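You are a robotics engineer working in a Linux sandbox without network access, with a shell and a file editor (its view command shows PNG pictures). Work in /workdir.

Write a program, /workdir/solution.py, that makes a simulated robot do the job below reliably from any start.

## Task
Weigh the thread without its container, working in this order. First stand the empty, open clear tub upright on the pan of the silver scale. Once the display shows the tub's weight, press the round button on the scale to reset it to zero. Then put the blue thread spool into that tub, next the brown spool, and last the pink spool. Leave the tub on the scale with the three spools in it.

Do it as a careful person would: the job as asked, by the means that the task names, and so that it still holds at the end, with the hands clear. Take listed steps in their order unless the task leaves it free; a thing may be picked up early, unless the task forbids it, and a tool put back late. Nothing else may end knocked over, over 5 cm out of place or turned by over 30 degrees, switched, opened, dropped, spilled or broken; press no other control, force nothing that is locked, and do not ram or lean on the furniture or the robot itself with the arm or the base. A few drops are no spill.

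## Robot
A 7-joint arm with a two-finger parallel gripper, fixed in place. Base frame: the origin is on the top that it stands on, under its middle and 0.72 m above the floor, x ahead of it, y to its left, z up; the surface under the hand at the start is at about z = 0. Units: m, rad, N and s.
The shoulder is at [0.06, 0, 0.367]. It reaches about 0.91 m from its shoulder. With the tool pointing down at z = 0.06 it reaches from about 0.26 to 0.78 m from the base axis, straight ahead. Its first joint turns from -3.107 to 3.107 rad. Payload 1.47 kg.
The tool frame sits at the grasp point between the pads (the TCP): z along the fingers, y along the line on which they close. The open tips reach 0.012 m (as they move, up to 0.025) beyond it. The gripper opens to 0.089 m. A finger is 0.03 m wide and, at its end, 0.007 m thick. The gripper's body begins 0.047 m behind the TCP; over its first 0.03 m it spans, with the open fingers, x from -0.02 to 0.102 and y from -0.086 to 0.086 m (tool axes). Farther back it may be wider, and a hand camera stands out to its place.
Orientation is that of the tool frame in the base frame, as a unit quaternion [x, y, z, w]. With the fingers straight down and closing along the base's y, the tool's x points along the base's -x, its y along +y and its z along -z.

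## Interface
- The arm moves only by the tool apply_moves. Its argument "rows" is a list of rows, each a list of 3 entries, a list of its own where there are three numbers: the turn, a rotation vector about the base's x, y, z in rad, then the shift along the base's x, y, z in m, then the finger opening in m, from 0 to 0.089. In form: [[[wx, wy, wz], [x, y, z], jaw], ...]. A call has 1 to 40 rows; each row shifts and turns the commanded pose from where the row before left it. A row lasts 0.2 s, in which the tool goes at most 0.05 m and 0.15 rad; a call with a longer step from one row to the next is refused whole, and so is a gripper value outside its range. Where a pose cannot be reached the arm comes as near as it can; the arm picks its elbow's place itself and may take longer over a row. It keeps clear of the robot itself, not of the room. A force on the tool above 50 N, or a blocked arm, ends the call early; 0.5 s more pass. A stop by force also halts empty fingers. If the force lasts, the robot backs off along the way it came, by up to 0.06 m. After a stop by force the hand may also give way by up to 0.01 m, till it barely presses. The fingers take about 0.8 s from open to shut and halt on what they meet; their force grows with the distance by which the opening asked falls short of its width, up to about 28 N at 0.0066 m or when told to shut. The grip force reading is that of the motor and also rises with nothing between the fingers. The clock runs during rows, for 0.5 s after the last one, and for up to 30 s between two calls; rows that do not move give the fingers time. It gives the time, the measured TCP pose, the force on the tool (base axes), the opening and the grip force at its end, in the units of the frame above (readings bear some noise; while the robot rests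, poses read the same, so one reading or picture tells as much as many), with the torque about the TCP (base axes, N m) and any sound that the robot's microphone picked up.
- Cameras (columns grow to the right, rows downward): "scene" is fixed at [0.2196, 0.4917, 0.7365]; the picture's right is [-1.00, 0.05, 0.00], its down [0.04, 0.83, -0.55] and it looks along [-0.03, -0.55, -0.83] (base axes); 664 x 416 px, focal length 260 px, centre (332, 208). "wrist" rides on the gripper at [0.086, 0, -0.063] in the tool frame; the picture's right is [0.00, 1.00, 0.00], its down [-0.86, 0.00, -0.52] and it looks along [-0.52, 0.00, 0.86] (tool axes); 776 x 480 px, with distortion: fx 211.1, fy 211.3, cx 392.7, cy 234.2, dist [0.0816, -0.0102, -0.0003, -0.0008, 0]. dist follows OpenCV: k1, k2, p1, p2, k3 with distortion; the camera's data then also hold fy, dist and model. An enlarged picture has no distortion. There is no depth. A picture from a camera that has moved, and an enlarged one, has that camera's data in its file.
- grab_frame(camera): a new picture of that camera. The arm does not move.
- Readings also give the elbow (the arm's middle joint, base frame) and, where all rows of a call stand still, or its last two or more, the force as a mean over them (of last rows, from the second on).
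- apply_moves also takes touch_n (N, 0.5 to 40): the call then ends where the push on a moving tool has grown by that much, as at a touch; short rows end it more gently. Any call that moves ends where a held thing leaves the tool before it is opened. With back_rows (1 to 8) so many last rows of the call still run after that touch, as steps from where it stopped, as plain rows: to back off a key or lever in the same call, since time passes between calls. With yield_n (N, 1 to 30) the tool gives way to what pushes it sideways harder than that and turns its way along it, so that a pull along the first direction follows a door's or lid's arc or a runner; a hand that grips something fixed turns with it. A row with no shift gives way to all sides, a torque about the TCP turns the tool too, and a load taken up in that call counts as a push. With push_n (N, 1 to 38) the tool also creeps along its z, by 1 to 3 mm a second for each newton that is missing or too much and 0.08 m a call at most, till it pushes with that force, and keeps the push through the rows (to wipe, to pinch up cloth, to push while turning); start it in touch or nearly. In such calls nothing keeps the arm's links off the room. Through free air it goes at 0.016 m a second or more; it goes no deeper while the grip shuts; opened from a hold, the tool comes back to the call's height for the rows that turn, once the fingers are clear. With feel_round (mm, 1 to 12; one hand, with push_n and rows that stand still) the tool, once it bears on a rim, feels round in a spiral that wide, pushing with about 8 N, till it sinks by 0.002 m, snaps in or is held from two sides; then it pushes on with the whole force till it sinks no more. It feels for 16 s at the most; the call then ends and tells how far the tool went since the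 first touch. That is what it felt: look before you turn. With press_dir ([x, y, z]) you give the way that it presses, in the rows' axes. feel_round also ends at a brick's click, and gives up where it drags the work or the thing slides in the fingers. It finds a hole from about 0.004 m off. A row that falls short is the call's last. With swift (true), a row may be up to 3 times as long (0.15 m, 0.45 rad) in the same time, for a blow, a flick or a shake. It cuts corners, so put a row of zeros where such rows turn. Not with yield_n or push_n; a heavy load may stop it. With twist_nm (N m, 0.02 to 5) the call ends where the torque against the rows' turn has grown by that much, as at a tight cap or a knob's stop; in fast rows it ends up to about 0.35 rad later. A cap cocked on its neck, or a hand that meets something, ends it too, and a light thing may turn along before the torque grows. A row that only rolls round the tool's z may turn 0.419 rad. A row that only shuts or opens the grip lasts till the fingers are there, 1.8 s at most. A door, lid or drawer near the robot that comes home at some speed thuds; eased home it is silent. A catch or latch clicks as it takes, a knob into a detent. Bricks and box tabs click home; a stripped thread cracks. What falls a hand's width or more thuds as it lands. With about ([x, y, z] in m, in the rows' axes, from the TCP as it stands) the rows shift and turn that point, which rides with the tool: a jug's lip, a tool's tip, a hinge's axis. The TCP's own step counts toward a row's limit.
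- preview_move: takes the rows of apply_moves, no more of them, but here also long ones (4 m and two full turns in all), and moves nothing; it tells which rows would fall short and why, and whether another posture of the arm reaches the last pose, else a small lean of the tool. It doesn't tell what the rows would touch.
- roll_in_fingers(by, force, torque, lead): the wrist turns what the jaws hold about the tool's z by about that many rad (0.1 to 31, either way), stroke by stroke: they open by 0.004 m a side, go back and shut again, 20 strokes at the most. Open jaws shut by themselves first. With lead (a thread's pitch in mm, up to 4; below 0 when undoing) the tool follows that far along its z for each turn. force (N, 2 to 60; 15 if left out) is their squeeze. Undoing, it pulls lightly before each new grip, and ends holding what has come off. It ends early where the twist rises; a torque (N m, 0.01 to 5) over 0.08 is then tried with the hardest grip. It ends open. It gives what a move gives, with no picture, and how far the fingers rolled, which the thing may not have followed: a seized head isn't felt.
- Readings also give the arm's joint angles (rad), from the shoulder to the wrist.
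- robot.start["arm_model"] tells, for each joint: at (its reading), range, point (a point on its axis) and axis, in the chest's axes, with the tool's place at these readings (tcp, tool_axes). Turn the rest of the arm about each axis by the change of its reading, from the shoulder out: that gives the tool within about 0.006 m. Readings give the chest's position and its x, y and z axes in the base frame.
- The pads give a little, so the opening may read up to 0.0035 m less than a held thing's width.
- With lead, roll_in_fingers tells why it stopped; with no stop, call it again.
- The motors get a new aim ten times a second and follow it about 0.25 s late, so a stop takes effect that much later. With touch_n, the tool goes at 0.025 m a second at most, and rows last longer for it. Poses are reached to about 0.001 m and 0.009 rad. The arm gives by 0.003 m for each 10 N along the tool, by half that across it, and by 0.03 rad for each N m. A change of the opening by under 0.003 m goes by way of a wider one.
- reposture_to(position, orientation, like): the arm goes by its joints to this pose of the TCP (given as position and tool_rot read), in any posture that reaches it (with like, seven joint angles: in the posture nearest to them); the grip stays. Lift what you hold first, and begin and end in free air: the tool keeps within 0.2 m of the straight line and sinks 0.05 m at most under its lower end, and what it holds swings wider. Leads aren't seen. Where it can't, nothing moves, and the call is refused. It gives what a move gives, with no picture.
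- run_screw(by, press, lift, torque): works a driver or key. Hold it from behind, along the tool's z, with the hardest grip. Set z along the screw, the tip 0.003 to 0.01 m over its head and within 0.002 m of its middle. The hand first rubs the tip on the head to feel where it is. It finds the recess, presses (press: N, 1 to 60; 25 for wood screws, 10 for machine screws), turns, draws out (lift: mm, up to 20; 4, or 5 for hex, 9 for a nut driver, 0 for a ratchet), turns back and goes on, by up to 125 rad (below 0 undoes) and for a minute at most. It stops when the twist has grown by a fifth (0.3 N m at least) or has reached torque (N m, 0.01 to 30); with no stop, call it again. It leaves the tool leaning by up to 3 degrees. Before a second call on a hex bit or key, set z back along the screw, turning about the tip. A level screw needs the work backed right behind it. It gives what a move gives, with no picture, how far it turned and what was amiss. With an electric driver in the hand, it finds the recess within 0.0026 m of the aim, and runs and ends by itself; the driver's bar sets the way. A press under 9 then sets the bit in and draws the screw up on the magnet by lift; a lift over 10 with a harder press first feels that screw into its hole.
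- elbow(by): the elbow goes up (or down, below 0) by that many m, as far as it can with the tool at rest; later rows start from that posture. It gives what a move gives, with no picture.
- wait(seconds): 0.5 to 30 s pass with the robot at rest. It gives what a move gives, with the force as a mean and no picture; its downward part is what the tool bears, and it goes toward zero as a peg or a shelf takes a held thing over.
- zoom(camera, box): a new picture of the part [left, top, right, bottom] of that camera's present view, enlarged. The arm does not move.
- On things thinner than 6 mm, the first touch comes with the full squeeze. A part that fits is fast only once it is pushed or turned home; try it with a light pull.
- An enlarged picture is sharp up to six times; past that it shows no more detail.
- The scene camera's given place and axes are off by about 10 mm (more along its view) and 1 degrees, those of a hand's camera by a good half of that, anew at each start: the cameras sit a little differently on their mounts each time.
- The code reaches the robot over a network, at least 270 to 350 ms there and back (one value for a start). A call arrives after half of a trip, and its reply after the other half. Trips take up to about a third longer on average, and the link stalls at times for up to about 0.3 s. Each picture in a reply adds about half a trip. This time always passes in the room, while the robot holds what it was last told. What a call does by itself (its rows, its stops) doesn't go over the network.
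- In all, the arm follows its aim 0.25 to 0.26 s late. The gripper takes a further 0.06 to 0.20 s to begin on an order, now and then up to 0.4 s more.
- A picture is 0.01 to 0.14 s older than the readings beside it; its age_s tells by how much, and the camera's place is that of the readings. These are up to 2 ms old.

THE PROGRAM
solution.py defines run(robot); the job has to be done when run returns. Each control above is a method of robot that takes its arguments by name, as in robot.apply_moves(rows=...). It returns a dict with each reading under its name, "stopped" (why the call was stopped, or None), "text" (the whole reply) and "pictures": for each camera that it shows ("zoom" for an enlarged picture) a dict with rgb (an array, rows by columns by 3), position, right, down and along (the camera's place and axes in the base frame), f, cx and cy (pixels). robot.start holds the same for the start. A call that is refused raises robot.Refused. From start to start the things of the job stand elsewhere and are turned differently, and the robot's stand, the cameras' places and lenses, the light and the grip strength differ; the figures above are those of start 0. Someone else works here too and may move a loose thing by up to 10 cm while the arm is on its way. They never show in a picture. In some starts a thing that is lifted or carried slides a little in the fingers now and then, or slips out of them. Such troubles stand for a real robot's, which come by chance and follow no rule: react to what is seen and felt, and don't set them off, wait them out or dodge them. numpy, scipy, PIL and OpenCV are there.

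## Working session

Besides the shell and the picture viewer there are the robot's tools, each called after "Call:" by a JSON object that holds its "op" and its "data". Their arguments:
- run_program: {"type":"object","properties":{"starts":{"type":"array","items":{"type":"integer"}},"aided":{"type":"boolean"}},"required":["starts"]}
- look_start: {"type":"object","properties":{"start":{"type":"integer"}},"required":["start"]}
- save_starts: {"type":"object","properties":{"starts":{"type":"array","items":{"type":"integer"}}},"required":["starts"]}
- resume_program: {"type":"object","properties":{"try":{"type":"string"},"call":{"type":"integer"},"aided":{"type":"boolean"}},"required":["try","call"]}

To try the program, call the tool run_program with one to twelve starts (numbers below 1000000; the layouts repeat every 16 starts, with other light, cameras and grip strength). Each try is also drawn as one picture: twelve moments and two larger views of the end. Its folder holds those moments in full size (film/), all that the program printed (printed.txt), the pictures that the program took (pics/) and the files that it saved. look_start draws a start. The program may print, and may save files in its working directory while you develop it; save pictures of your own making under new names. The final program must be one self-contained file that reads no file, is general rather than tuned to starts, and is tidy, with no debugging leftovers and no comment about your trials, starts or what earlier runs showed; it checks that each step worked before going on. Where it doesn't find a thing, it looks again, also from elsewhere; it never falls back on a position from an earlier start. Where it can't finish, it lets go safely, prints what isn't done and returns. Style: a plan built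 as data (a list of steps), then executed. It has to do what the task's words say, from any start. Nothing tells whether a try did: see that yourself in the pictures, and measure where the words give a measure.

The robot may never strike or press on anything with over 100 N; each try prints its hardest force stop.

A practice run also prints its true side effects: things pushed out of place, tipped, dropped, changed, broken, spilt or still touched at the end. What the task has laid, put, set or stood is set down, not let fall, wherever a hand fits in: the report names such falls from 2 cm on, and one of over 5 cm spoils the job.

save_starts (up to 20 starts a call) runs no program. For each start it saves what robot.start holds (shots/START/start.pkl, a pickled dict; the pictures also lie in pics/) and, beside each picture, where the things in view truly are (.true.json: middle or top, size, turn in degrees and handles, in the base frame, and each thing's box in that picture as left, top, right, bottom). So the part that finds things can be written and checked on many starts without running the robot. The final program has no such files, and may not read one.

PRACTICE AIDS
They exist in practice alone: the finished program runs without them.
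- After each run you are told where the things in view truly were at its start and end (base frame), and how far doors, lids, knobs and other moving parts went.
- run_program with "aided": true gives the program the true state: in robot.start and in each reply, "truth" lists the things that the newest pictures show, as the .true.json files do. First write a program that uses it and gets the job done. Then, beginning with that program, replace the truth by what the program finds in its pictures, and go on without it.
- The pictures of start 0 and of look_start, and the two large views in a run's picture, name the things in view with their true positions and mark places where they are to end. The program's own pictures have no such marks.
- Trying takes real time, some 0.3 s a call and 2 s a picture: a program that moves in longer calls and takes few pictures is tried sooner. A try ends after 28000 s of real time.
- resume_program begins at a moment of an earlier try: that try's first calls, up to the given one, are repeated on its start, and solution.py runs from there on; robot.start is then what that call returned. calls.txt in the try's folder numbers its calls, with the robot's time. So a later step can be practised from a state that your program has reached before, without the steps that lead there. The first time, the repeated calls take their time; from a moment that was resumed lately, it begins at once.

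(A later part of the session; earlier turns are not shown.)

```bash
cd /workdir && wc -l dev/p1.py dev/p2.py dev/wrap.py && cat dev/p2.py
```

```text
  462 dev/p1.py
  901 dev/p2.py
   55 dev/wrap.py
 1418 total


# -------------------------------------------------------------------------------- moving

TRAVEL_HEIGHT = 0.125
FAST, CARRY, SLOW, CREEP = 0.20, 0.12, 0.015, 0.007
POINTING_DOWN = np.diag([1.0, -1.0, -1.0])


class Setback(Exception):
    """A step went wrong in a way that a fresh attempt may mend."""


def tool_axes(heading, pitch, roll=0.0):
    """The camera side of the hand faces heading; pitch swings the fingers out that way."""
    return Rotation.from_euler("ZYX", [heading, -pitch, roll]).as_matrix() @ POINTING_DOWN


def tool_angles(axes):
    heading, pitch, roll = Rotation.from_matrix(axes @ POINTING_DOWN).as_euler("ZYX")
    return heading, -pitch, roll


class Arm:
    """Moves to poses, grips, and takes pictures with the hand camera."""

    def __init__(self, robot):
        self.robot = robot
        self.reading = robot.start
        self.jaw = WIDE_OPEN
        self.loaded = False
        self.mount = np.zeros(6)
        model = robot.start["arm_model"]
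        shoulder, elbow, wrist = np.array(model["point"])[[1, 3, 5]]
        hand = model["tcp"] - wrist
        self.shoulder = shoulder + robot.start["chest position"]
        self.span = np.linalg.norm(elbow - shoulder) + np.linalg.norm(wrist - elbow)
        self.hand_length = abs(hand @ model["axis"][6])
        self.hand_offset = np.sqrt(hand @ hand - self.hand_length ** 2)
        self.first_tool = self.tool
        self.first_view = self.view(robot.start["pictures"]["wrist"])

    @property
    def tool(self):
        axes = Rotation.from_quat(self.reading["tool_rot"]).as_matrix()
        return Pose(np.array(self.reading["position"]), axes)

    @property
    def gap(self):
        return float(np.clip(self.reading["finger_gap"], 0, WIDE_OPEN))

    def bearing(self, point):
        return np.arctan2(point[1] - self.shoulder[1], point[0] - self.shoulder[0])

    def radius(self, point):
        return apart(point, self.shoulder)

    def polar(self, bearing, radius, z):
        return at_height(self.shoulder + radius * unit(bearing), z)

    def slack(self, tool):
        """How far from fully stretched the arm is at this pose."""
        finger = tool.axes[..., 2]
        wrist = tool.position - self.hand_length * finger - self.shoulder
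        across = np.linalg.norm(np.cross(wrist, finger), axis=-1) - self.hand_offset
        return self.span - np.hypot((wrist * finger).sum(-1), across)

    def least_pitch(self, position):
        pitches = np.radians(np.arange(0, 43))
        reached = (p for p in pitches if self.slack(self.outward(position, p)) > 0.007)
        return next(reached, pitches[-1])

    def outward(self, position, pitch=0.0, twist=0.0):
        return Pose(position, tool_axes(self.bearing(position) + twist, pitch))

    def rows(self, goals, speed):
        """Rows that swing round the shoulder through the goals, easing in and out."""
        def coordinates(pose):
            heading, pitch, roll = tool_angles(pose.axes)
            bearing = self.bearing(pose.position)
            return np.array([bearing, self.radius(pose.position), pose.position[2],
                             wrap(heading - bearing), pitch, roll])

        rows, last = [], self.tool
        for goal in goals:
            start = coordinates(last)
            change = coordinates(goal) - start
            length = np.linalg.norm(change[:3] * [start[1] + max(change[1], 0), 1, 1])
            angle = np.linalg.norm(change[3:] + [change[0], 0, 0])
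            if length < 0.0003 and angle < 0.003:
                continue
            pace = np.r_[0.5, np.ones(int(max(length / (0.2 * speed), angle / 0.12))), 0.5]
            for share in np.cumsum(pace) / pace.sum():
                bearing, radius, z, twist, pitch, roll = start + share * change
                pose = Pose(self.polar(bearing, radius, z), tool_axes(bearing + twist, pitch, roll))
                rotation = Rotation.from_matrix(pose.axes @ last.axes.T).as_rotvec()
                rows.append([rotation.tolist(), (pose.position - last.position).tolist(), self.jaw])
                last = pose
        return rows + [self.still_row()]

    def still_row(self):
        return [[0.0, 0.0, 0.0], [0.0, 0.0, 0.0], self.jaw]

    def reaches(self, *goals):
        """Whether the arm can pass through these poses from its present posture."""
        rows = self.rows(goals, FAST)
        merged = []
        for part in np.array_split(np.arange(len(rows)), min(len(rows), 40)):
            rotation = Rotation.identity()
            for i in part:
                rotation = Rotation.from_rotvec(rows[i][0]) * rotation
            shift = np.sum([rows[i][1] for i in part], axis=0)
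            merged.append([rotation.as_rotvec().tolist(), shift.tolist(), self.jaw])
        return "fall short" not in self.robot.preview_move(rows=merged)["text"]

    def move(self, *goals, speed=FAST, touch=None):
        """Go through the goals. With touch (N), stop at a contact and tell whether there was one."""
        rows = self.rows(goals, speed)
        options = {"touch_n": touch} if touch else {}
        for first in range(0, len(rows), 40):
            self.reading = self.robot.apply_moves(rows=rows[first:first + 40], **options)
            stopped = self.reading["stopped"]
            if self.loaded and not self.holds():
                raise Setback("it slipped out of the fingers")
            if stopped and touch:
                return True
            if stopped:
                raise Setback(stopped)
            if "out of reach" in self.reading["text"]:
                break
        if np.linalg.norm(self.tool.position - goals[-1].position) > 0.006:
            raise Setback("the arm fell short of its aim")
        return False

    def travel(self, goal, speed=FAST, height=TRAVEL_HEIGHT):
        """Go up, across and down."""
        self.move(self.tool.raised_to(height), goal.raised_to(height), goal, speed=speed)

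    def grip(self, jaw):
        self.jaw = float(min(jaw, WIDE_OPEN))
        self.reading = self.robot.apply_moves(rows=[self.still_row()] * 2)

    def release(self, jaw):
        self.loaded = False
        if jaw != self.jaw:
            self.grip(jaw)

    def holds(self):
        return self.gap > self.jaw + 0.0008 and self.reading["grasp_force"] > 1.2

    def wait(self, seconds):
        self.reading = self.robot.wait(seconds=seconds)

    def twisted(self):
        """Whether the joints have wound into a posture that costs reach."""
        base, _, upper, _, fore, wrist, roll = self.reading["joint angles"]
        return max(abs(base), abs(upper)) > 2.75 or abs(fore) > 1.5 or wrist < -0.1 or abs(roll) > 2

    def untwist(self):
        """Take up the plain posture, elbow up, high over the table in front of the robot."""
        self.move(self.tool.raised_to(0.25))
        home = self.polar(np.clip(self.bearing(self.tool.position), -0.3, 0.3), 0.48, 0.34)
        nearer = Pose(home, self.tool.axes)
        if self.reaches(nearer):
            self.move(nearer)
        orientation = Rotation.from_matrix(self.outward(home).axes).as_quat()
        self.reading = self.robot.reposture_to(
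            position=home.tolist(), orientation=orientation.tolist(),
            like=[float(self.bearing(home)), 0.0, 0.0, 2.0, 0.0, 1.1, 0.0])

    def view(self, picture):
        return View(picture, self.tool, self.gap, self.mount)

    def look_wide(self):
        return self.view(self.robot.grab_frame(camera="wrist")["pictures"]["wrist"])

    def look_at(self, point, half):
        """An enlarged picture of what lies within half of the point."""
        lens = self.first_view
        same_in_hand = self.first_tool.point(self.tool.local(point))
        size = np.array(lens.rgb.shape[1::-1])
        reach = np.minimum(max(half / lens.pixel_size(same_in_hand), 40), size / 2)
        middle = np.clip(lens.project(same_in_hand), reach, size - reach)
        box = [int(edge) for edge in (*(middle - reach), *(middle + reach))]
        return self.view(self.robot.zoom(camera="wrist", box=box)["pictures"]["zoom"])


# ------------------------------------------------------------------------ keeping clear

def box_distance(points, half_x, half_y, corner):
    """Signed level distance from a rounded rectangle."""
    x, y = abs(points[..., 0]) - half_x + corner, abs(points[..., 1]) - half_y + corner
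    return np.hypot(np.maximum(x, 0), np.maximum(y, 0)) + np.minimum(np.maximum(x, y), 0) - corner


def scale_distance(points):
    return np.maximum(box_distance(points, *SCALE_HALF, 0.018), points[..., 2])


def button_distance(points):
    return np.maximum(apart(points, BUTTON) - BUTTON_RADIUS, points[..., 2] - BUTTON[2]) - 0.003


def closed_tub_distance(points):
    return np.maximum(box_distance(points, 0.060, 0.045, 0.018), points[..., 2] - 0.044)


def open_tub_distance(points):
    flare = np.interp(points[..., 2], (0.0, 0.032, TUB_HEIGHT), (0.0, 0.0055, 0.008))
    wall = abs(box_distance(points, 0.046 + flare, 0.031 + flare, 0.012)) - 0.001
    return np.maximum(wall, points[..., 2] - TUB_HEIGHT)


def spool_distance(points):
    return np.maximum(np.hypot(points[..., 0], points[..., 1]) - SPOOL_RADIUS,
                      abs(points[..., 2]) - SPOOL_HALF)


def hand_spheres(tools, gaps):
    """Centres and radii of spheres that cover the hand at these openings, and the wrist."""
    groups = []
    for gap in gaps:
        groups += [(part, 0.0) for part in hand_parts(gap, (7, 2, 4))[:4]]
    groups += [(part, 0.004) for part in hand_parts(max(gaps), (3, 5, 2))[4:]]
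    groups.append((np.array(list(product((0.06, 0.08, 0.1), (-0.025, 0, 0.025), [-0.055]))), 0.014))
    groups.append((np.array(list(product([-0.03], (-0.02, 0.02), (-0.11, -0.15, -0.19)))), 0.04))
    centres = tools.place(np.vstack([points for points, _ in groups]))
    finger = tools.axes[..., 2]
    below = finger * finger[:, 2:] - UP
    below /= np.maximum(np.linalg.norm(below, axis=1, keepdims=True), 1e-6)
    wrist = tools.position - 0.247 * finger + 0.076 * below
    radii = np.concatenate([np.full(len(points), radius) for points, radius in groups])
    return np.concatenate([centres, wrist[:, None]], axis=1), np.r_[radii, 0.07]


def room(centres, radii, obstacles):
    """For each set of spheres, the least distance to the table or to an obstacle."""
    distances = [distance(pose.local(centres)) for distance, pose in obstacles]
    return (np.min([centres[..., 2]] + distances, axis=0) - radii).min(-1)


def resting_height(spool):
    """Height of a spool's middle over what it rests on."""
    return SPOOL_HALF * np.cos(spool.tilt) + SPOOL_RADIUS * np.sin(spool.tilt)


# ------------------------------------------------------------------------------- the job

# Places to look over the table from: bearing, radius, height and pitch of the tool.
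SURVEYS = (
    ((0.6, 0.50, 0.32, 0.45), (0.1, 0.58, 0.32, 0.55), (-0.45, 0.48, 0.32, 0.35),
     (-0.8, 0.36, 0.32, 0.15), (-0.05, 0.37, 0.32, 0.15)),
    ((-1.2, 0.40, 0.28, 0.15), (-0.7, 0.58, 0.28, 0.40), (-0.15, 0.68, 0.28, 0.55),
     (0.35, 0.70, 0.28, 0.55), (0.7, 0.60, 0.32, 0.30), (0.25, 0.42, 0.28, 0.15)),
)
# Views of the button for calibration: twist of the hand, the tool's offset along and
# across its heading, and its height.
CALIBRATION_VIEWS = ((-1.2, -0.01, 0.07, 0.12), (0.0, -0.03, 0.0, 0.30),
                     (0.0, 0.0, -0.09, 0.12), (1.2, -0.05, -0.06, 0.12))
TUB_SQUEEZE, SPOOL_SQUEEZE = 0.0725, 0.019  # the tub's thin walls bear only a light grip
SPOOL_GAP, SPOOL_RELEASE = 2 * SPOOL_RADIUS, 0.036
PITCH_LIMITS = np.radians([-30, 52])
PITCH_IN_TUB = np.radians(21)
TUB_CARRY, SPOOL_CARRY = 0.064, 0.074  # height of the underside of what is carried
TUB_YAWS = np.radians(np.arange(0, 180, 6))
TABLE_MIDDLE, TABLE_HALF = np.array([0.45, 0.0, 0.0]), 0.62


class Job:
    """What is known about the things on the table, and the steps that act on them."""

    def __init__(self, robot):
        self.arm = Arm(robot)
        self.scale = None
        self.things = {}      # "tub" or a colour -> the pose in which it was last seen
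        self.closed_tubs = []
        self.on_table = []    # places where something was seen standing on the table
        self.overview = []
        self.surveys = 0
        self.presses = 0
        self.held = None      # name of the thing in the hand
        self.in_hand = None   # its pose in the tool frame
        self.taken_at = None  # the tool's pose when it was picked up

    # Finding things.

    def survey(self):
        """Look over the whole table, each time from other places than the time before."""
        stations = SURVEYS[self.surveys % len(SURVEYS)]
        self.surveys += 1
        views = []
        for bearing, radius, z, pitch in stations:
            self.arm.travel(self.arm.outward(self.arm.polar(bearing, radius, z), pitch))
            views.append(self.arm.look_wide())
        self.overview = views

    def look_from_above(self, point, half, height=0.15, sides=(-0.055, 0.055)):
        """Close pictures of a place, one from each sideways offset."""
        arm = self.arm
        pitch = np.clip(1.6 * (arm.radius(point) - 0.5), 0, 0.44)
        radius = np.clip(arm.radius(point) - 0.02, 0.28, 0.70)
        views = []
        for side in sides:
            arm.travel(arm.outward(arm.polar(arm.bearing(point) + side / radius, radius, height), pitch))
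            views.append(arm.look_at(point, half))
        return views

    def note(self, name, pose):
        self.things[name] = pose
        if pose.position[2] < (0.005 if name == "tub" else 0.027):
            self.on_table.append(pose.position[:2])

    def suspects(self, name):
        """Where the overview seems to show this thing, the likeliest first, with scores."""
        if name == "tub":
            seeds = search_outline(self.overview, TUB_OUTLINE, TABLE_MIDDLE, TABLE_HALF, 0.002, TUB_YAWS, 6)
            seeds += search_outline(self.overview, TUB_OUTLINE, self.scale.position, 0.2, 0.002, TUB_YAWS, 1)
            fits = [fit_level(self.overview, TUB_OUTLINE, seed) for seed in seeds]
        else:
            fits = []
            for seed in search_thread(self.overview, name, TABLE_MIDDLE + SPOOL_HALF * UP, TABLE_HALF, 5):
                pose, thread, face = fit_spool(self.overview, name, level(seed), [0.005] * 3, [0] * 3)
                fits.append((pose, thread + face / 2))
        fits = [fit for fit in fits if fit[1] > 0.25 and 0.14 < self.arm.radius(fit[0].position) < 1.0
                and abs(self.arm.bearing(fit[0].position)) < 1.5]
        return sorted(fits, key=lambda fit: -fit[1])[:4]

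    def recognise_tub(self, views, centre, half):
        """The pose of the open tub near centre; tubs with a lid are noted and passed over."""
        fits = [fit_level(views, TUB_OUTLINE, seed) for z in (0.0, SCALE_HEIGHT)
                for seed in search_outline(views, TUB_OUTLINE, at_height(centre, z), half + 0.05, 0.0015, TUB_YAWS, 3)]
< truncated lines 337-589 >
...:, :3])[:, 2]
            bottom, top, carry = outline.min(), outline.max(), TUB_CARRY
        else:
            bottom, top = pose.position[2] + resting_height(pose) * np.array([-1, 1])
            carry = SPOOL_CARRY
        tips = grasp.place(np.vstack(hand_parts(opening)[:2]))[:, 2].min()
        arm.jaw = opening
        arm.travel(grasp.shifted((max(top, 2 * SPOOL_HALF) + 0.01 - tips) * UP))
        grasp = grasp.shifted(self.follow(name))
        arm.move(Pose(at_height(grasp.position, arm.tool.position[2]), grasp.axes))
        if arm.move(grasp, speed=SLOW, touch=2.5) and arm.tool.position[2] > grasp.position[2] + 0.003:
            raise Setback("the hand met something on its way down")
        shift = self.follow(name)
        if np.linalg.norm(shift) > 0.002:
            arm.move(grasp.shifted(shift), speed=SLOW, touch=2.5)
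        arm.grip(squeeze)
        if not arm.holds() or abs(arm.gap - width) > 0.006:
            arm.release(opening)
            raise Setback("the fingers did not shut on it")
        arm.loaded = True
        self.held, self.taken_at = name, arm.tool
        self.in_hand = arm.tool.inverse() @ self.things[name]
        arm.move(arm.tool.shifted(max(carry - bottom, 0.02) * UP), speed=CARRY)

    def measure_in_hand(self):
        """See how the spool sits in the fingers now, since it may have slid."""
        tool = self.arm.tool
        expected = tool @ self.in_hand
        view = self.arm.look_at(expected.position, 0.04)
        fits = [fit_spool([view], self.held, Pose(expected.position, turn(swing * tool.axes[:, 1]) @ expected.axes),
                          (0.005, 0.001, 0.005), (0, 0.15, 0), tool.axes) for swing in (0, -0.5, 0.5)]
        pose, thread, face = max(fits, key=lambda fit: fit[1] + fit[2] / 2)
        moved = np.linalg.norm(pose.position - expected.position) > 0.003
        turned = np.linalg.norm(np.cross(pose.axes[:, 2], expected.axes[:, 2])) > 0.08
        if thread + face / 2 > 0.6 and (moved or turned):
            self.in_hand = tool.inverse() @ pose

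    def touch_down(self, goal):
        """Lower what is held until it bears; give by how much it stays above the goal."""
        arm = self.arm
        near = goal.shifted(0.004 * UP)
        if arm.tool.position[2] < near.position[2] + 0.002 or not arm.move(near, speed=SLOW, touch=2.0):
            arm.move(goal.shifted(-0.01 * UP), speed=CREEP, touch=2.0)
        return arm.tool.position[2] - goal.position[2]

    def let_go(self, opening):
        arm = self.arm
        self.things[self.held] = arm.tool @ self.in_hand
        if self.things[self.held].tilt < 0.4:
            self.things[self.held] = level(self.things[self.held].position, self.things[self.held].yaw)
        self.held = None
        arm.release(opening)
        arm.move(arm.tool.raised_to(TRAVEL_HEIGHT), speed=0.06)

    def stand_on_table(self):
        """Set the held spool down on a bare spot, upright if the wrist allows, for a new grasp."""
        arm = self.arm
        upright = self.upright_pitch()
        pitch = np.clip(upright, *PITCH_LIMITS)
        stands = abs(pitch - upright) < 0.38
        if not stands:
            pitch = upright - np.copysign(np.pi / 2, upright)
        spots = self.free_spots()
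        if not len(spots):
            raise Setback("there is no bare spot on the table")
        obstacles = self.obstacles(self.held)
        space = np.min([distance(pose.local(spots + 0.01 * UP)) for distance, pose in obstacles], axis=0)
        tools, costs = [], []
        for (spot, around), twist in product(zip(spots, space), np.radians([0, -45, 45, -90, 90])):
            tools.append(self.tool_to_rest(spot, arm.bearing(spot) + twist, pitch))
            handy = 0.1 * abs(twist) if stands else np.cos(twist) + 3 * abs(arm.radius(spot) - 0.48)
            costs.append(apart(spot, arm.tool.position) + 15 * max(0.07 - around, 0) + handy)
        tools = batch(tools)
        free = room(*hand_spheres(tools, [0.052]), obstacles)
        costs = np.where(free > 0.002, costs + 100 * np.maximum(0.01 - free, 0), np.inf)
        goal = tools.pick(self.best_reachable(tools, costs))
        arm.travel(goal.shifted(0.02 * UP), CARRY, max(arm.tool.position[2], goal.position[2] + SPOOL_CARRY))
        self.touch_down(goal)
        self.let_go(0.052)

    def lower_into_tub(self):
        """Stand the held spool on the tub's floor; tell whether it sat in the hand well enough."""
        arm = self.arm

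        def tool_at(place, height):
            pitch = np.clip(self.upright_pitch(), -PITCH_IN_TUB, PITCH_IN_TUB)
            spot, heading = self.tub_spot(place)
            least = arm.least_pitch(self.tool_to_rest(spot, heading, pitch).position)
            if least > 0:
                pitch = max(pitch, least - 0.03)
            return self.tool_to_rest(spot + height * UP, heading, pitch)

        tub = self.things["tub"]
        side = np.copysign(0.07, tub.local(arm.tool.position)[1])
        over = SPOOL_CARRY - tub.position[2] - TUB_FLOOR
        arm.move(tool_at((0, side, 0), over), speed=CARRY)
        self.follow("tub")
        self.measure_in_hand()
        if abs(self.upright_pitch()) > PITCH_IN_TUB + 0.15:
            return False
        entry, end = self.choose_places()
        arm.move(tool_at(entry, over), speed=CARRY)
        blocked = arm.move(tool_at(entry, 0.005), speed=0.02, touch=2.0)
        self.measure_in_hand()
        if blocked and arm.tool.position[2] > tool_at(entry, 0.008).position[2]:
            raise Setback("the spool met something above the tub's floor")
        arm.move(tool_at(end, 0.004), speed=SLOW, touch=3.0)
        self.touch_down(tool_at(end, 0.0))
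        self.let_go(SPOOL_RELEASE)
        return True

    def recover(self):
        """After a setback: put back what is still held, and rise clear with open fingers."""
        arm = self.arm
        if self.held and arm.holds():
            try:
                arm.travel(self.taken_at.shifted(0.025 * UP), CARRY)
                self.touch_down(self.taken_at)
            except Setback:
                if arm.holds():
                    arm.move(Pose(at_height(arm.tool.position, 0.02), arm.tool.axes), speed=SLOW, touch=2.0)
            self.let_go(arm.gap + 0.014)
        elif self.held:
            self.things[self.held] = level(at_height(arm.tool.position, SPOOL_HALF))
            self.held = None
            arm.loaded = False
        arm.move(arm.tool.raised_to(TRAVEL_HEIGHT), speed=CARRY)
        arm.release(WIDE_OPEN)

    # The steps of the plan. Each raises a Setback unless it sees that it has worked.

    def find_scale(self):
        """Find the scale by its outline and button, and calibrate the camera on its panel."""
        self.survey()
        yaws = np.radians(np.arange(0, 360, 4))
        seeds = search_outline(self.overview, SCALE_OUTLINE, TABLE_MIDDLE + SCALE_HEIGHT * UP, TABLE_HALF, 0.003, yaws, 5)
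        fits = sorted((fit_level(self.overview, SCALE_OUTLINE, seed) for seed in seeds), key=lambda fit: -fit[1])
        for rough, score in fits[:3]:
            if score < 0.7 * fits[0][1] or abs(self.arm.bearing(rough.position)) > 1.5:
                continue
            nearer = rough.position - 0.02 * unit(self.arm.bearing(rough.position))
            view, = self.look_from_above(nearer, 0.17, 0.2, sides=[0.0])
            for scale in (rough, level(rough.position, rough.yaw + np.pi)):
                button, match = find_button(view, scale)
                if match > 0.5 and len(find_characters(view, button, scale.yaw)[0]) > 1:
                    return self.calibrate(scale.shifted(button - scale.point(BUTTON)), view)
        raise Setback("it is not to be seen")

    def calibrate(self, scale, first):
        arm = self.arm
        middle = scale.point((DISPLAY + BUTTON) / 2)
        views = [first]
        for twist, along, across, z in CALIBRATION_VIEWS:
            place = middle + turn((arm.bearing(middle) + twist) * UP) @ [along, across, 0]
            place = arm.polar(arm.bearing(place), np.clip(arm.radius(place), 0.3, 0.68), z)
            arm.travel(arm.outward(place, 0.0 if twist else 0.15, twist))
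            views.append(arm.look_at(middle, 0.08))
        sightings = []
        for view in views:
            button, match = find_button(view, scale)
            characters, points = find_characters(view, button, scale.yaw)
            if match > 0.45 and len(characters) > 1 and view.sample(view.valid, points).all():
                sightings.append((view, [button, points[characters[0]].mean(0), points[characters[-1]].mean(0)]))
        if len(sightings) < 3:
            raise Setback("its panel shows in too few pictures")
        mount, misfit = solve_mount(*zip(*sightings))
        if misfit > 2.0:
            raise Setback("the pictures of its panel disagree")
        arm.mount = mount
        for view in views + self.overview:
            view.remount(mount)
        scale = scale.shifted(find_button(sightings[-1][0], scale)[0] - scale.point(BUTTON))
        self.scale, _ = fit_level(views, SCALE_OUTLINE, scale)
        self.on_table += list(self.scale.place(SCALE_OUTLINE[:, :3])[:, :2])
        self.table_views = self.overview
        for colour in THREADS:
            for pose, score in self.suspects(colour)[:1]:
                if score > 0.6 and colour not in self.things:
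                    self.note(colour, level(at_height(pose.position, SPOOL_HALF)))

    def stand_tub(self):
        arm = self.arm
        self.locate("tub")
        self.pick_up("tub", self.tub_grasp(), WIDE_OPEN, TUB_SQUEEZE, 0.077)
        spot = self.pan_target()
        flip = 0.0 if self.in_hand.axes[0, 0] > 0 else np.pi
        goal = level(spot, arm.bearing(spot) + flip) @ self.in_hand.inverse()
        arm.travel(goal.shifted(0.02 * UP), CARRY, arm.tool.position[2])
        self.touch_down(goal)
        self.let_go(WIDE_OPEN)
        self.locate("tub")
        if not self.tub_on_pan():
            raise Setback("the tub does not stand on the pan")

    def await_weight(self):
        """Wait until the display shows the same weight, other than zero, twice running."""
        before = None
        for _ in range(5):
            characters = self.read_display()
            ink = np.any(characters, axis=0)
            steady = before is not None and (ink & before).sum() > 0.75 * (ink | before).sum()
            if steady and not shows_zero(characters):
                return
            before = ink
            self.arm.wait(0.8)
        raise Setback("the display shows no steady weight")

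    def tare(self):
        arm = self.arm
        if self.presses and shows_zero(self.read_display()):
            return
        button = self.scale.point(BUTTON)
        pitch = arm.least_pitch(button + 0.02 * UP)
        axes = arm.outward(button, pitch).axes
        lowest = [-0.01 if pitch > 0.04 else 0.0, 0.0, tip_reach(0.0)]
        touching = Pose(button - axes @ lowest, axes)
        arm.grip(0.0)
        arm.travel(touching.shifted(0.008 * UP))
        arm.move(touching.shifted(-0.007 * UP), speed=CREEP, touch=5.0 + min(self.presses, 3) * 2)
        self.presses += 1
        arm.move(arm.tool.raised_to(TRAVEL_HEIGHT))
        arm.grip(WIDE_OPEN)
        if not shows_zero(self.read_display()):
            raise Setback("the display does not show zero")

    def keep_tub_on_pan(self):
        self.locate("tub")
        if not self.tub_on_pan():
            self.read_display()
        if not self.tub_on_pan():
            self.stand_tub()

    def add_spool(self, colour):
        """Put a spool into the tub, by way of the table if it lies or needs a slanted grasp."""
        for _ in range(4):
            self.locate(colour)
            try:
                grasp, opening = self.spool_grasp(colour)
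            except Setback:
                if self.in_tub(colour):
                    return
                raise
            self.pick_up(colour, grasp, opening, SPOOL_SQUEEZE, SPOOL_GAP)
            if abs(self.upright_pitch()) <= PITCH_IN_TUB + 0.02 and self.lower_into_tub():
                if colour in self.inspect(colour, self.things["tub"].position) and self.in_tub(colour):
                    return
                raise Setback("the spool is not seen in the tub")
            self.measure_in_hand()
            self.stand_on_table()
            self.arm.release(WIDE_OPEN)
            if self.arm.twisted():
                self.arm.untwist()
        raise Setback("the spool would not stand upright")

    def check_result(self):
        """See the tub on the pan with all spools in it, and a weight on the display."""
        seen = self.inspect("tub", self.things["tub"].position)
        if "tub" not in seen or not self.tub_on_pan():
            raise Setback("the tub is not on the pan")
        for colour in THREADS:
            if colour not in seen:
                self.locate(colour)
            if not self.in_tub(colour):
                self.add_spool(colour)
        if shows_zero(self.read_display()):
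            raise Setback("the display shows no weight")

    def attempt(self, step):
        """Carry out a step, trying again after setbacks; tell whether it got done."""
        for attempt in range(step.attempts):
            try:
                if attempt:
                    self.recover()
                if self.arm.twisted() or attempt > 1:
                    self.arm.untwist()
                if attempt and step.needs_tub:
                    self.keep_tub_on_pan()
                step.action(self, *step.arguments)
                return True
            except (Setback, self.arm.robot.Refused) as setback:
                print(f"{step.name}: {setback}")
        return False

    def withdraw(self):
        try:
            self.recover()
            self.arm.move(self.arm.tool.raised_to(0.22))
        except (Setback, self.arm.robot.Refused) as setback:
            print(f"withdraw the hand: {setback}")


class Step(NamedTuple):
    name: str
    action: object
    arguments: tuple = ()
    attempts: int = 3
    needs_tub: bool = True


PLAN = [
    Step("find the scale", Job.find_scale, attempts=4, needs_tub=False),
    Step("stand the tub on the pan", Job.stand_tub, attempts=7, needs_tub=False),
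    Step("wait for the tub's weight", Job.await_weight),
    Step("reset the scale to zero", Job.tare, attempts=4),
    Step("put the blue spool into the tub", Job.add_spool, ("blue",), attempts=8),
    Step("put the brown spool into the tub", Job.add_spool, ("brown",), attempts=8),
    Step("put the pink spool into the tub", Job.add_spool, ("pink",), attempts=8),
    Step("check the result", Job.check_result, attempts=2),
]


def run(robot):
    job = Job(robot)
    for index, step in enumerate(PLAN):
        if not job.attempt(step):
            print("Not done:", "; ".join(left.name for left in PLAN[index:]))
            break
    job.withdraw()
```

```bash
cd /workdir && grep -n "PRINT\| !" runs/005_start*/out.txt | cut -c1-260
```

```text
runs/005_start13/out.txt:78:PRINT stand the tub on the pan: it slipped out of the fingers
runs/005_start13/out.txt:167: ! follow the blue thing is no longer where it was
runs/005_start13/out.txt:168:PRINT put the blue spool into the tub: the blue thing is no longer where it was
runs/005_start13/out.txt:293:PRINT put the brown spool into the tub: the spool met something above the tub's floor
runs/005_start13/out.txt:359:PRINT put the brown spool into the tub: the spool met something above the tub's floor
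runs/005_start13/out.txt:429:PRINT put the brown spool into the tub: the spool met something above the tub's floor
runs/005_start13/out.txt:499:PRINT put the brown spool into the tub: the spool met something above the tub's floor
runs/005_start13/out.txt:569:PRINT put the brown spool into the tub: the spool met something above the tub's floor
runs/005_start13/out.txt:638:PRINT put the brown spool into the tub: the spool met something above the tub's floor
runs/005_start13/out.txt:694:PRINT put the brown spool into the tub: it slipped out of the fingers
runs/005_start13/out.txt:758:PRINT put the brown spool into the tub: the spool met something above the tub's floor
runs/005_start13/out.txt:760:PRINT Not done: put the brown spool into the tub; put the pink spool into the tub; check the result
runs/005_start7/out.txt:82:PRINT stand the tub on the pan: the arm fell short of its aim
runs/005_start7/out.txt:289:PRINT put the brown spool into the tub: it is not to be seen
runs/005_start7/out.txt:344:PRINT put the brown spool into the tub: it is not to be seen
runs/005_start7/out.txt:404:PRINT put the brown spool into the tub: it is not to be seen
runs/005_start7/out.txt:463:PRINT put the brown spool into the tub: it is not to be seen
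runs/005_start7/out.txt:523:PRINT put the brown spool into the tub: it is not to be seen
runs/005_start7/out.txt:582:PRINT put the brown spool into the tub: it is not to be seen
runs/005_start7/out.txt:642:PRINT put the brown spool into the tub: it is not to be seen
runs/005_start7/out.txt:701:PRINT put the brown spool into the tub: it is not to be seen
runs/005_start7/out.txt:703:PRINT Not done: put the brown spool into the tub; put the pink spool into the tub; check the result
```

```bash
cd /workdir && sed -n 330,595p dev/p2.py
```

```text
        fits = [fit_level(views, TUB_OUTLINE, seed) for z in (0.0, SCALE_HEIGHT)
                for seed in search_outline(views, TUB_OUTLINE, at_height(centre, z), half + 0.05, 0.0015, TUB_YAWS, 3)]
        for pose, score in sorted(fits, key=lambda fit: -fit[1]):
            if score < 0.25 or any(apart(pose.position, other.position) < 0.02 for other in self.closed_tubs):
                continue
            if score < 0.85:
                leaning, better = fit_leaning(views, TUB_OUTLINE, pose)
                if better > score + 0.12:
                    pose, score = leaning, better
            if score < 0.62:
                continue
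            if fit_level(views, np.vstack([LID_OUTLINE, TUB_BODY]), pose)[1] < score - 0.11:
                return pose
            self.closed_tubs.append(pose)
        return None

    def recognise_spool(self, colour, views, centre, half):
        """The pose of this spool near centre, whether it stands, lies or leans."""
        last = self.things.get(colour)
        if last is not None and last.tilt < 0.1 and apart(last.position, centre) < half:
            pose, thread, face = fit_spool(views, colour, last, (0.003, 0.003, 0), (0, 0, 0))
            if face > 0.7 and (thread > 0.4 or self.in_tub(colour)):
                return pose
        for seed in search_thread(views, colour, at_height(centre, 0.025), half, 2):
            fits = [fit_spool(views, colour, level(seed), (0.005, 0.005, 0.01), (0, 0, 0))]
            if fits[0][1] < 0.55 or fits[0][2] < 0.7:
                for yaw in np.arange(4) * np.pi / 4:
                    lying = Pose(seed, turn(np.pi / 2 * unit(yaw)))
                    fits.append(fit_spool(views, colour, lying, (0.005, 0.005, 0.012), (0.3, 0.3, 0.3)))
            pose, thread, face = max(fits, key=lambda fit: fit[1] + fit[2] / 2)
            if thread > 0.2 and thread + face / 2 > 0.7 and 0.008 < pose.position[2] < 0.09:
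                return pose
        return None

    def inspect(self, name, point):
        """Look closely round a place, note the spools there and tell whether the thing is there."""
        half = 0.15
        views = self.look_from_above(point, half)
        found = {colour: self.recognise_spool(colour, views, point, half) for colour in THREADS}
        if name == "tub" or apart(point, self.things["tub"].position) < 0.09:
            found["tub"] = self.recognise_tub(views, point, half)
        for other, pose in found.items():
            if pose is not None:
                self.note(other, pose)
        return {other for other, pose in found.items() if pose is not None}

    def locate(self, name):
        """Find a thing afresh: where it was last seen, else wherever a survey suggests."""
        if name in self.things:
            if name in self.inspect(name, self.things[name].position):
                return self.things[name]
            self.overview = []
        if not self.overview:
            self.survey()
        for pose, _ in self.suspects(name):
            if name in self.inspect(name, pose.position):
                return self.things[name]
        self.overview = []
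        raise Setback("it is not to be seen")

    def follow(self, name, view=None):
        """Measure a thing again from where the hand is; give how far it is from its noted place."""
        last = self.things[name]
        if name == "tub":
            view = view or self.arm.look_at(last.point(0.02 * UP), 0.075)
            pose, score = fit_level([view], TUB_OUTLINE, last)
        else:
            view = view or self.arm.look_at(last.position, 0.04)
            pose, thread, face = fit_spool([view], name, last, (0.002, 0.002, 0), (0, 0, 0))
            score = max(thread, face)
        if score < 0.55 or apart(pose.position, last.position) > 0.008:
            raise Setback(f"the {name} thing is no longer where it was")
        self.things[name] = pose
        return pose.position - last.position

    def read_display(self):
        """The characters on the display; the same picture shows whether the scale has moved."""
        middle = self.scale.point((DISPLAY + BUTTON) / 2)
        for _ in range(2):
            view, = self.look_from_above(middle, 0.075, TRAVEL_HEIGHT, sides=[0.0])
            button, match = find_button(view, self.scale)
            characters, _ = find_characters(view, button, self.scale.yaw)
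            if match > 0.45 and apart(button, self.scale.point(BUTTON)) < 0.005 and len(characters) > 1:
                return characters
            self.find_scale()
            middle = self.scale.point((DISPLAY + BUTTON) / 2)
        raise Setback("the display cannot be read")

    def in_tub(self, colour):
        if colour not in self.things or "tub" not in self.things:
            return False
        local = self.things["tub"].local(self.things[colour].position)
        return box_distance(local, 0.046, 0.031, 0.01) < 0 and local[2] < TUB_HEIGHT

    def tub_on_pan(self):
        tub = self.things["tub"]
        foot = self.scale.local(tub.place(loop(0.046, 0.031, 0.01, (0, 0, 0), 32)[:, :3])) - PAN
        return tub.tilt < 0.1 and np.all(abs(foot) < (*PAN_HALF, 0.006))

    # Planning where the hand goes.

    def obstacles(self, but):
        found = [(scale_distance, self.scale), (button_distance, self.scale)]
        found += [(closed_tub_distance, pose) for pose in self.closed_tubs]
        return found + [(open_tub_distance if name == "tub" else spool_distance, pose)
                        for name, pose in self.things.items() if name != but]

    def best_reachable(self, tools, costs):
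        """The index of the cheapest pose that the arm can come down to."""
        costs = np.where(self.arm.slack(tools) > 0.002, costs, np.inf)
        for _ in range(10):
            i = np.argmin(costs)
            if not np.isfinite(costs[i]):
                break
            tool = tools.pick(i)
            if self.arm.reaches(self.arm.tool.raised_to(TRAVEL_HEIGHT), tool.raised_to(TRAVEL_HEIGHT), tool):
                return i
            costs += 0.3 * (abs(tools.axes - tool.axes).max((1, 2)) < 0.05)
            costs[i] = np.inf
        raise Setback("there is no free pose for the hand within reach")

    def pan_target(self):
        """Where the tub is to stand: the pan's middle, or a little nearer at the edge of reach."""
        middle = self.scale.point(PAN)
        if self.arm.least_pitch(middle + TUB_HEIGHT * UP) > 0:
            return middle - 0.008 * unit(self.arm.bearing(middle))
        return middle

    def tub_grasp(self):
        """A grasp across the tub's rim."""
        tub = self.things["tub"]
        least = self.arm.least_pitch(self.pan_target() + 0.03 * UP)
        tools, costs = [], []
        for flip, lean, along, z in product((0, np.pi), (0, 0.12, 0.25, 0.4, -0.15),
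                                            (0, -0.012, 0.012, -0.024, 0.024), (0.034, 0.044)):
            tool = tub @ Pose(np.array([along, 0, z]), tool_axes(flip, least + lean))
            twist = wrap(tool_angles(tool.axes)[0] - self.arm.bearing(tool.position))
            tools.append(tool)
            costs.append(0.2 * abs(twist) + 3 * abs(lean) + 20 * abs(along) + 30 * z)
        tools = batch(tools)
        free = room(*hand_spheres(tools, [WIDE_OPEN]), self.obstacles("tub"))
        return tools.pick(self.best_reachable(tools, costs + 300 * np.maximum(0.005 - free, 0)))

    def spool_grasp(self, colour):
        """A grasp of the spool, and the opening with which to come down to it."""
        spool = self.things[colour]
        tools, costs = zip(*(self.standing_grasps(spool) if spool.tilt < 0.6 else self.lying_grasps(spool)))
        tools, openings = batch(tools), (0.052, SPOOL_RELEASE)
        free = np.array([room(*hand_spheres(tools, (opening, SPOOL_GAP)), self.obstacles(colour))
                         for opening in openings])
        choice = np.argmax(np.minimum(free, 0.006) - [[0], [0.001]], axis=0)
        free = np.choose(choice, free)
        costs = costs + 100 * np.maximum(0.006 - free, 0) + 150 * np.maximum(0.007 - self.arm.slack(tools), 0)
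        best = self.best_reachable(tools, np.where(free > 0.0005, costs + 0.1 * choice, np.inf))
        return tools.pick(best), openings[choice[best]]

    def standing_grasps(self, spool):
        """Grasps of the upper flange, with their costs."""
        arm, tub = self.arm, self.things["tub"].position
        top = spool.position + (SPOOL_HALF - 0.002) * spool.axes[:, 2] * np.sign(spool.axes[2, 2])
        least = arm.least_pitch(tub + 0.031 * unit(arm.bearing(tub)) + 0.04 * UP)
        heading = arm.bearing(top)
        if spool.tilt > 0.1:
            heading += wrap(2 * (np.arctan2(spool.axes[1, 2], spool.axes[0, 2]) - heading)) / 2
        bites = ((0.0, 0.022), (0.0, 0.016), (0.004, 0.011), (0.008, 0.006))
        for twist, pitch, (side, depth) in product(np.radians([0, -30, 30, -60, 60, -90, 90]),
                                                   np.arange(least, PITCH_LIMITS[1], 0.05), bites):
            axes = tool_axes(heading + twist, pitch)
            tool = Pose(top - axes @ [side, 0, tip_reach(SPOOL_GAP) - depth], axes)
            yield tool, (0.2 + spool.tilt) * abs(twist) + pitch + (pitch > PITCH_IN_TUB) - 60 * depth

    def lying_grasps(self, spool):
        """Grasps across a lying spool, with costs that favour those which can stand it up."""
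        low, high = PITCH_LIMITS
        axis = np.arctan2(spool.axes[1, 2], spool.axes[0, 2])
        for flip, pitch, roll in product((0, np.pi), np.linspace(low, high, 12), (0, -0.2, 0.2, -0.4, 0.4)):
            axes = tool_axes(axis + flip, pitch, roll)
            along = spool.axes[:, 2] * np.cos(flip)
            corners = np.vstack(hand_parts(SPOOL_GAP)[:2]) - tip_reach(SPOOL_GAP) * UP
            depth = (SPOOL_RADIUS - 0.003 + (corners @ axes[2]).min()) / -axes[2, 2]
            twist = abs(wrap(axis + flip - self.arm.bearing(spool.position)))
            lean = np.pi / 2 - max(high - pitch, pitch - low)
            if depth < 0.001 or twist > 2.7:
                continue
            for shift in (0.012, 0.0):
                point = spool.position + shift * along * np.sign((low + high) / 2 - pitch)
                tool = Pose(point - axes[:, 2] * (tip_reach(SPOOL_GAP) - depth), axes)
                effort = 2 * lean + 0.2 * (pitch > 0) if lean < 0.3 else 2 + abs(pitch)
                yield tool, effort + 0.15 * twist + 3 * abs(roll) - 30 * shift

    def upright_pitch(self):
        """The pitch of the hand at which the held spool stands upright."""
        x, _, z = self.in_hand.axes[:, 2]
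        middle = PITCH_LIMITS.mean()
        return middle + wrap(2 * (np.arctan2(x, -z) - middle)) / 2

    def tool_to_rest(self, spot, heading, pitch):
        """The tool's pose at which the held spool rests on this spot."""
        spool = Pose(np.zeros(3), tool_axes(heading, pitch)) @ self.in_hand
        return Pose(spot + resting_height(spool) * UP - spool.position, tool_axes(heading, pitch))

    def room_in_tub(self, places):
        """The room that hand and held spool have at places (along, across, twist) in the tub."""
        spots, headings = zip(*[self.tub_spot(place) for place in places])
        tools = batch([self.tool_to_rest(*pair, self.upright_pitch()) for pair in zip(spots, headings)])
        obstacles = self.obstacles(self.held)
        skin = np.vstack([loop(*[SPOOL_RADIUS] * 3, (0, 0, z), 24)[:, :3] for z in (0.005, 0.015, 0.03)])
        return np.minimum(room(*hand_spheres(tools, (SPOOL_RELEASE, SPOOL_GAP)), obstacles),
                          room(np.array(spots)[:, None] + skin, 0.0, obstacles))

    def tub_spot(self, place):
        """A place in the tub as a point of its floor and a heading of the hand."""
        tub = self.things["tub"]
        bearing = self.arm.bearing(tub.position)
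        along, across, twist = place
        return tub.point([along, across, TUB_FLOOR]), bearing + wrap(2 * (tub.yaw - bearing)) / 2 + twist

    def choose_places(self):
        """Where the held spool enters the tub and where it ends: the ends are filled first."""
        last = sum(self.in_tub(colour) for colour in THREADS if colour != self.held) == len(THREADS) - 1
        places = np.array(list(product(np.linspace(-0.03, 0.03, 41), np.linspace(-0.012, 0.012, 9),
                                       (0, -0.4, 0.4, -np.pi / 2, np.pi / 2))))
        free = self.room_in_tub(places)
        along, across, twist = abs(places.T)
        merit = free if last else np.minimum(free, 0.005) + 0.1 * along
        best = np.argmax(merit - 0.1 * across - 0.004 * twist)
        entry = places[best]
        snug = np.r_[np.copysign(0.0305, entry[0]), entry[1:]]
        if not last and along[best] > 0.02 and self.room_in_tub([snug])[0] > 0:
            return entry, snug
        return entry, entry

    def free_spots(self):
        """Bare places on the table, between things that were seen standing on it."""
        points = grid(TABLE_MIDDLE, 0.0, TABLE_HALF, TABLE_HALF, 0.003)
        busy, seen = 0.0, 0.0
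        for view in self.table_views:
            rgb, valid = view.from_above(points)
            valid = ndimage.binary_erosion(valid, iterations=3)
            slope = ndimage.gaussian_gradient_magnitude(np.log(rgb.mean(-1) + 10), 0.7)
            busy, seen = busy + valid * (slope > 0.012), seen + valid
        bare = ndimage.distance_transform_edt(busy < 0.5 * seen) * 0.003 > 0.03
        sides = ConvexHull(self.on_table).equations
        inside = (points[..., :2] @ sides[:, :2].T + sides[:, 2]).max(-1) < -0.005
        radius = self.arm.radius(points)
        return points[::7, ::7][(bare & inside & (radius > 0.33) & (radius < 0.70))[::7, ::7]]

    # Handling things.

    def pick_up(self, name, grasp, opening, squeeze, width):
        """Come down round a thing, checking on the way that it is still there, and lift it."""
        arm = self.arm
        pose = self.things[name]
        if name == "tub":
            outline = pose.place(TUB_OUTLINE[:, :3])[:, 2]
            bottom, top, carry = outline.min(), outline.max(), TUB_CARRY
        else:
            bottom, top = pose.position[2] + resting_height(pose) * np.array([-1, 1])
            carry = SPOOL_CARRY
        tips = grasp.place(np.vstack(hand_parts(opening)[:2]))[:, 2].min()
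        arm.jaw = opening
        arm.travel(grasp.shifted((max(top, 2 * SPOOL_HALF) + 0.01 - tips) * UP))
        grasp = grasp.shifted(self.follow(name))
        arm.move(Pose(at_height(grasp.position, arm.tool.position[2]), grasp.axes))
        if arm.move(grasp, speed=SLOW, touch=2.5) and arm.tool.position[2] > grasp.position[2] + 0.003:
            raise Setback("the hand met something on its way down")
```

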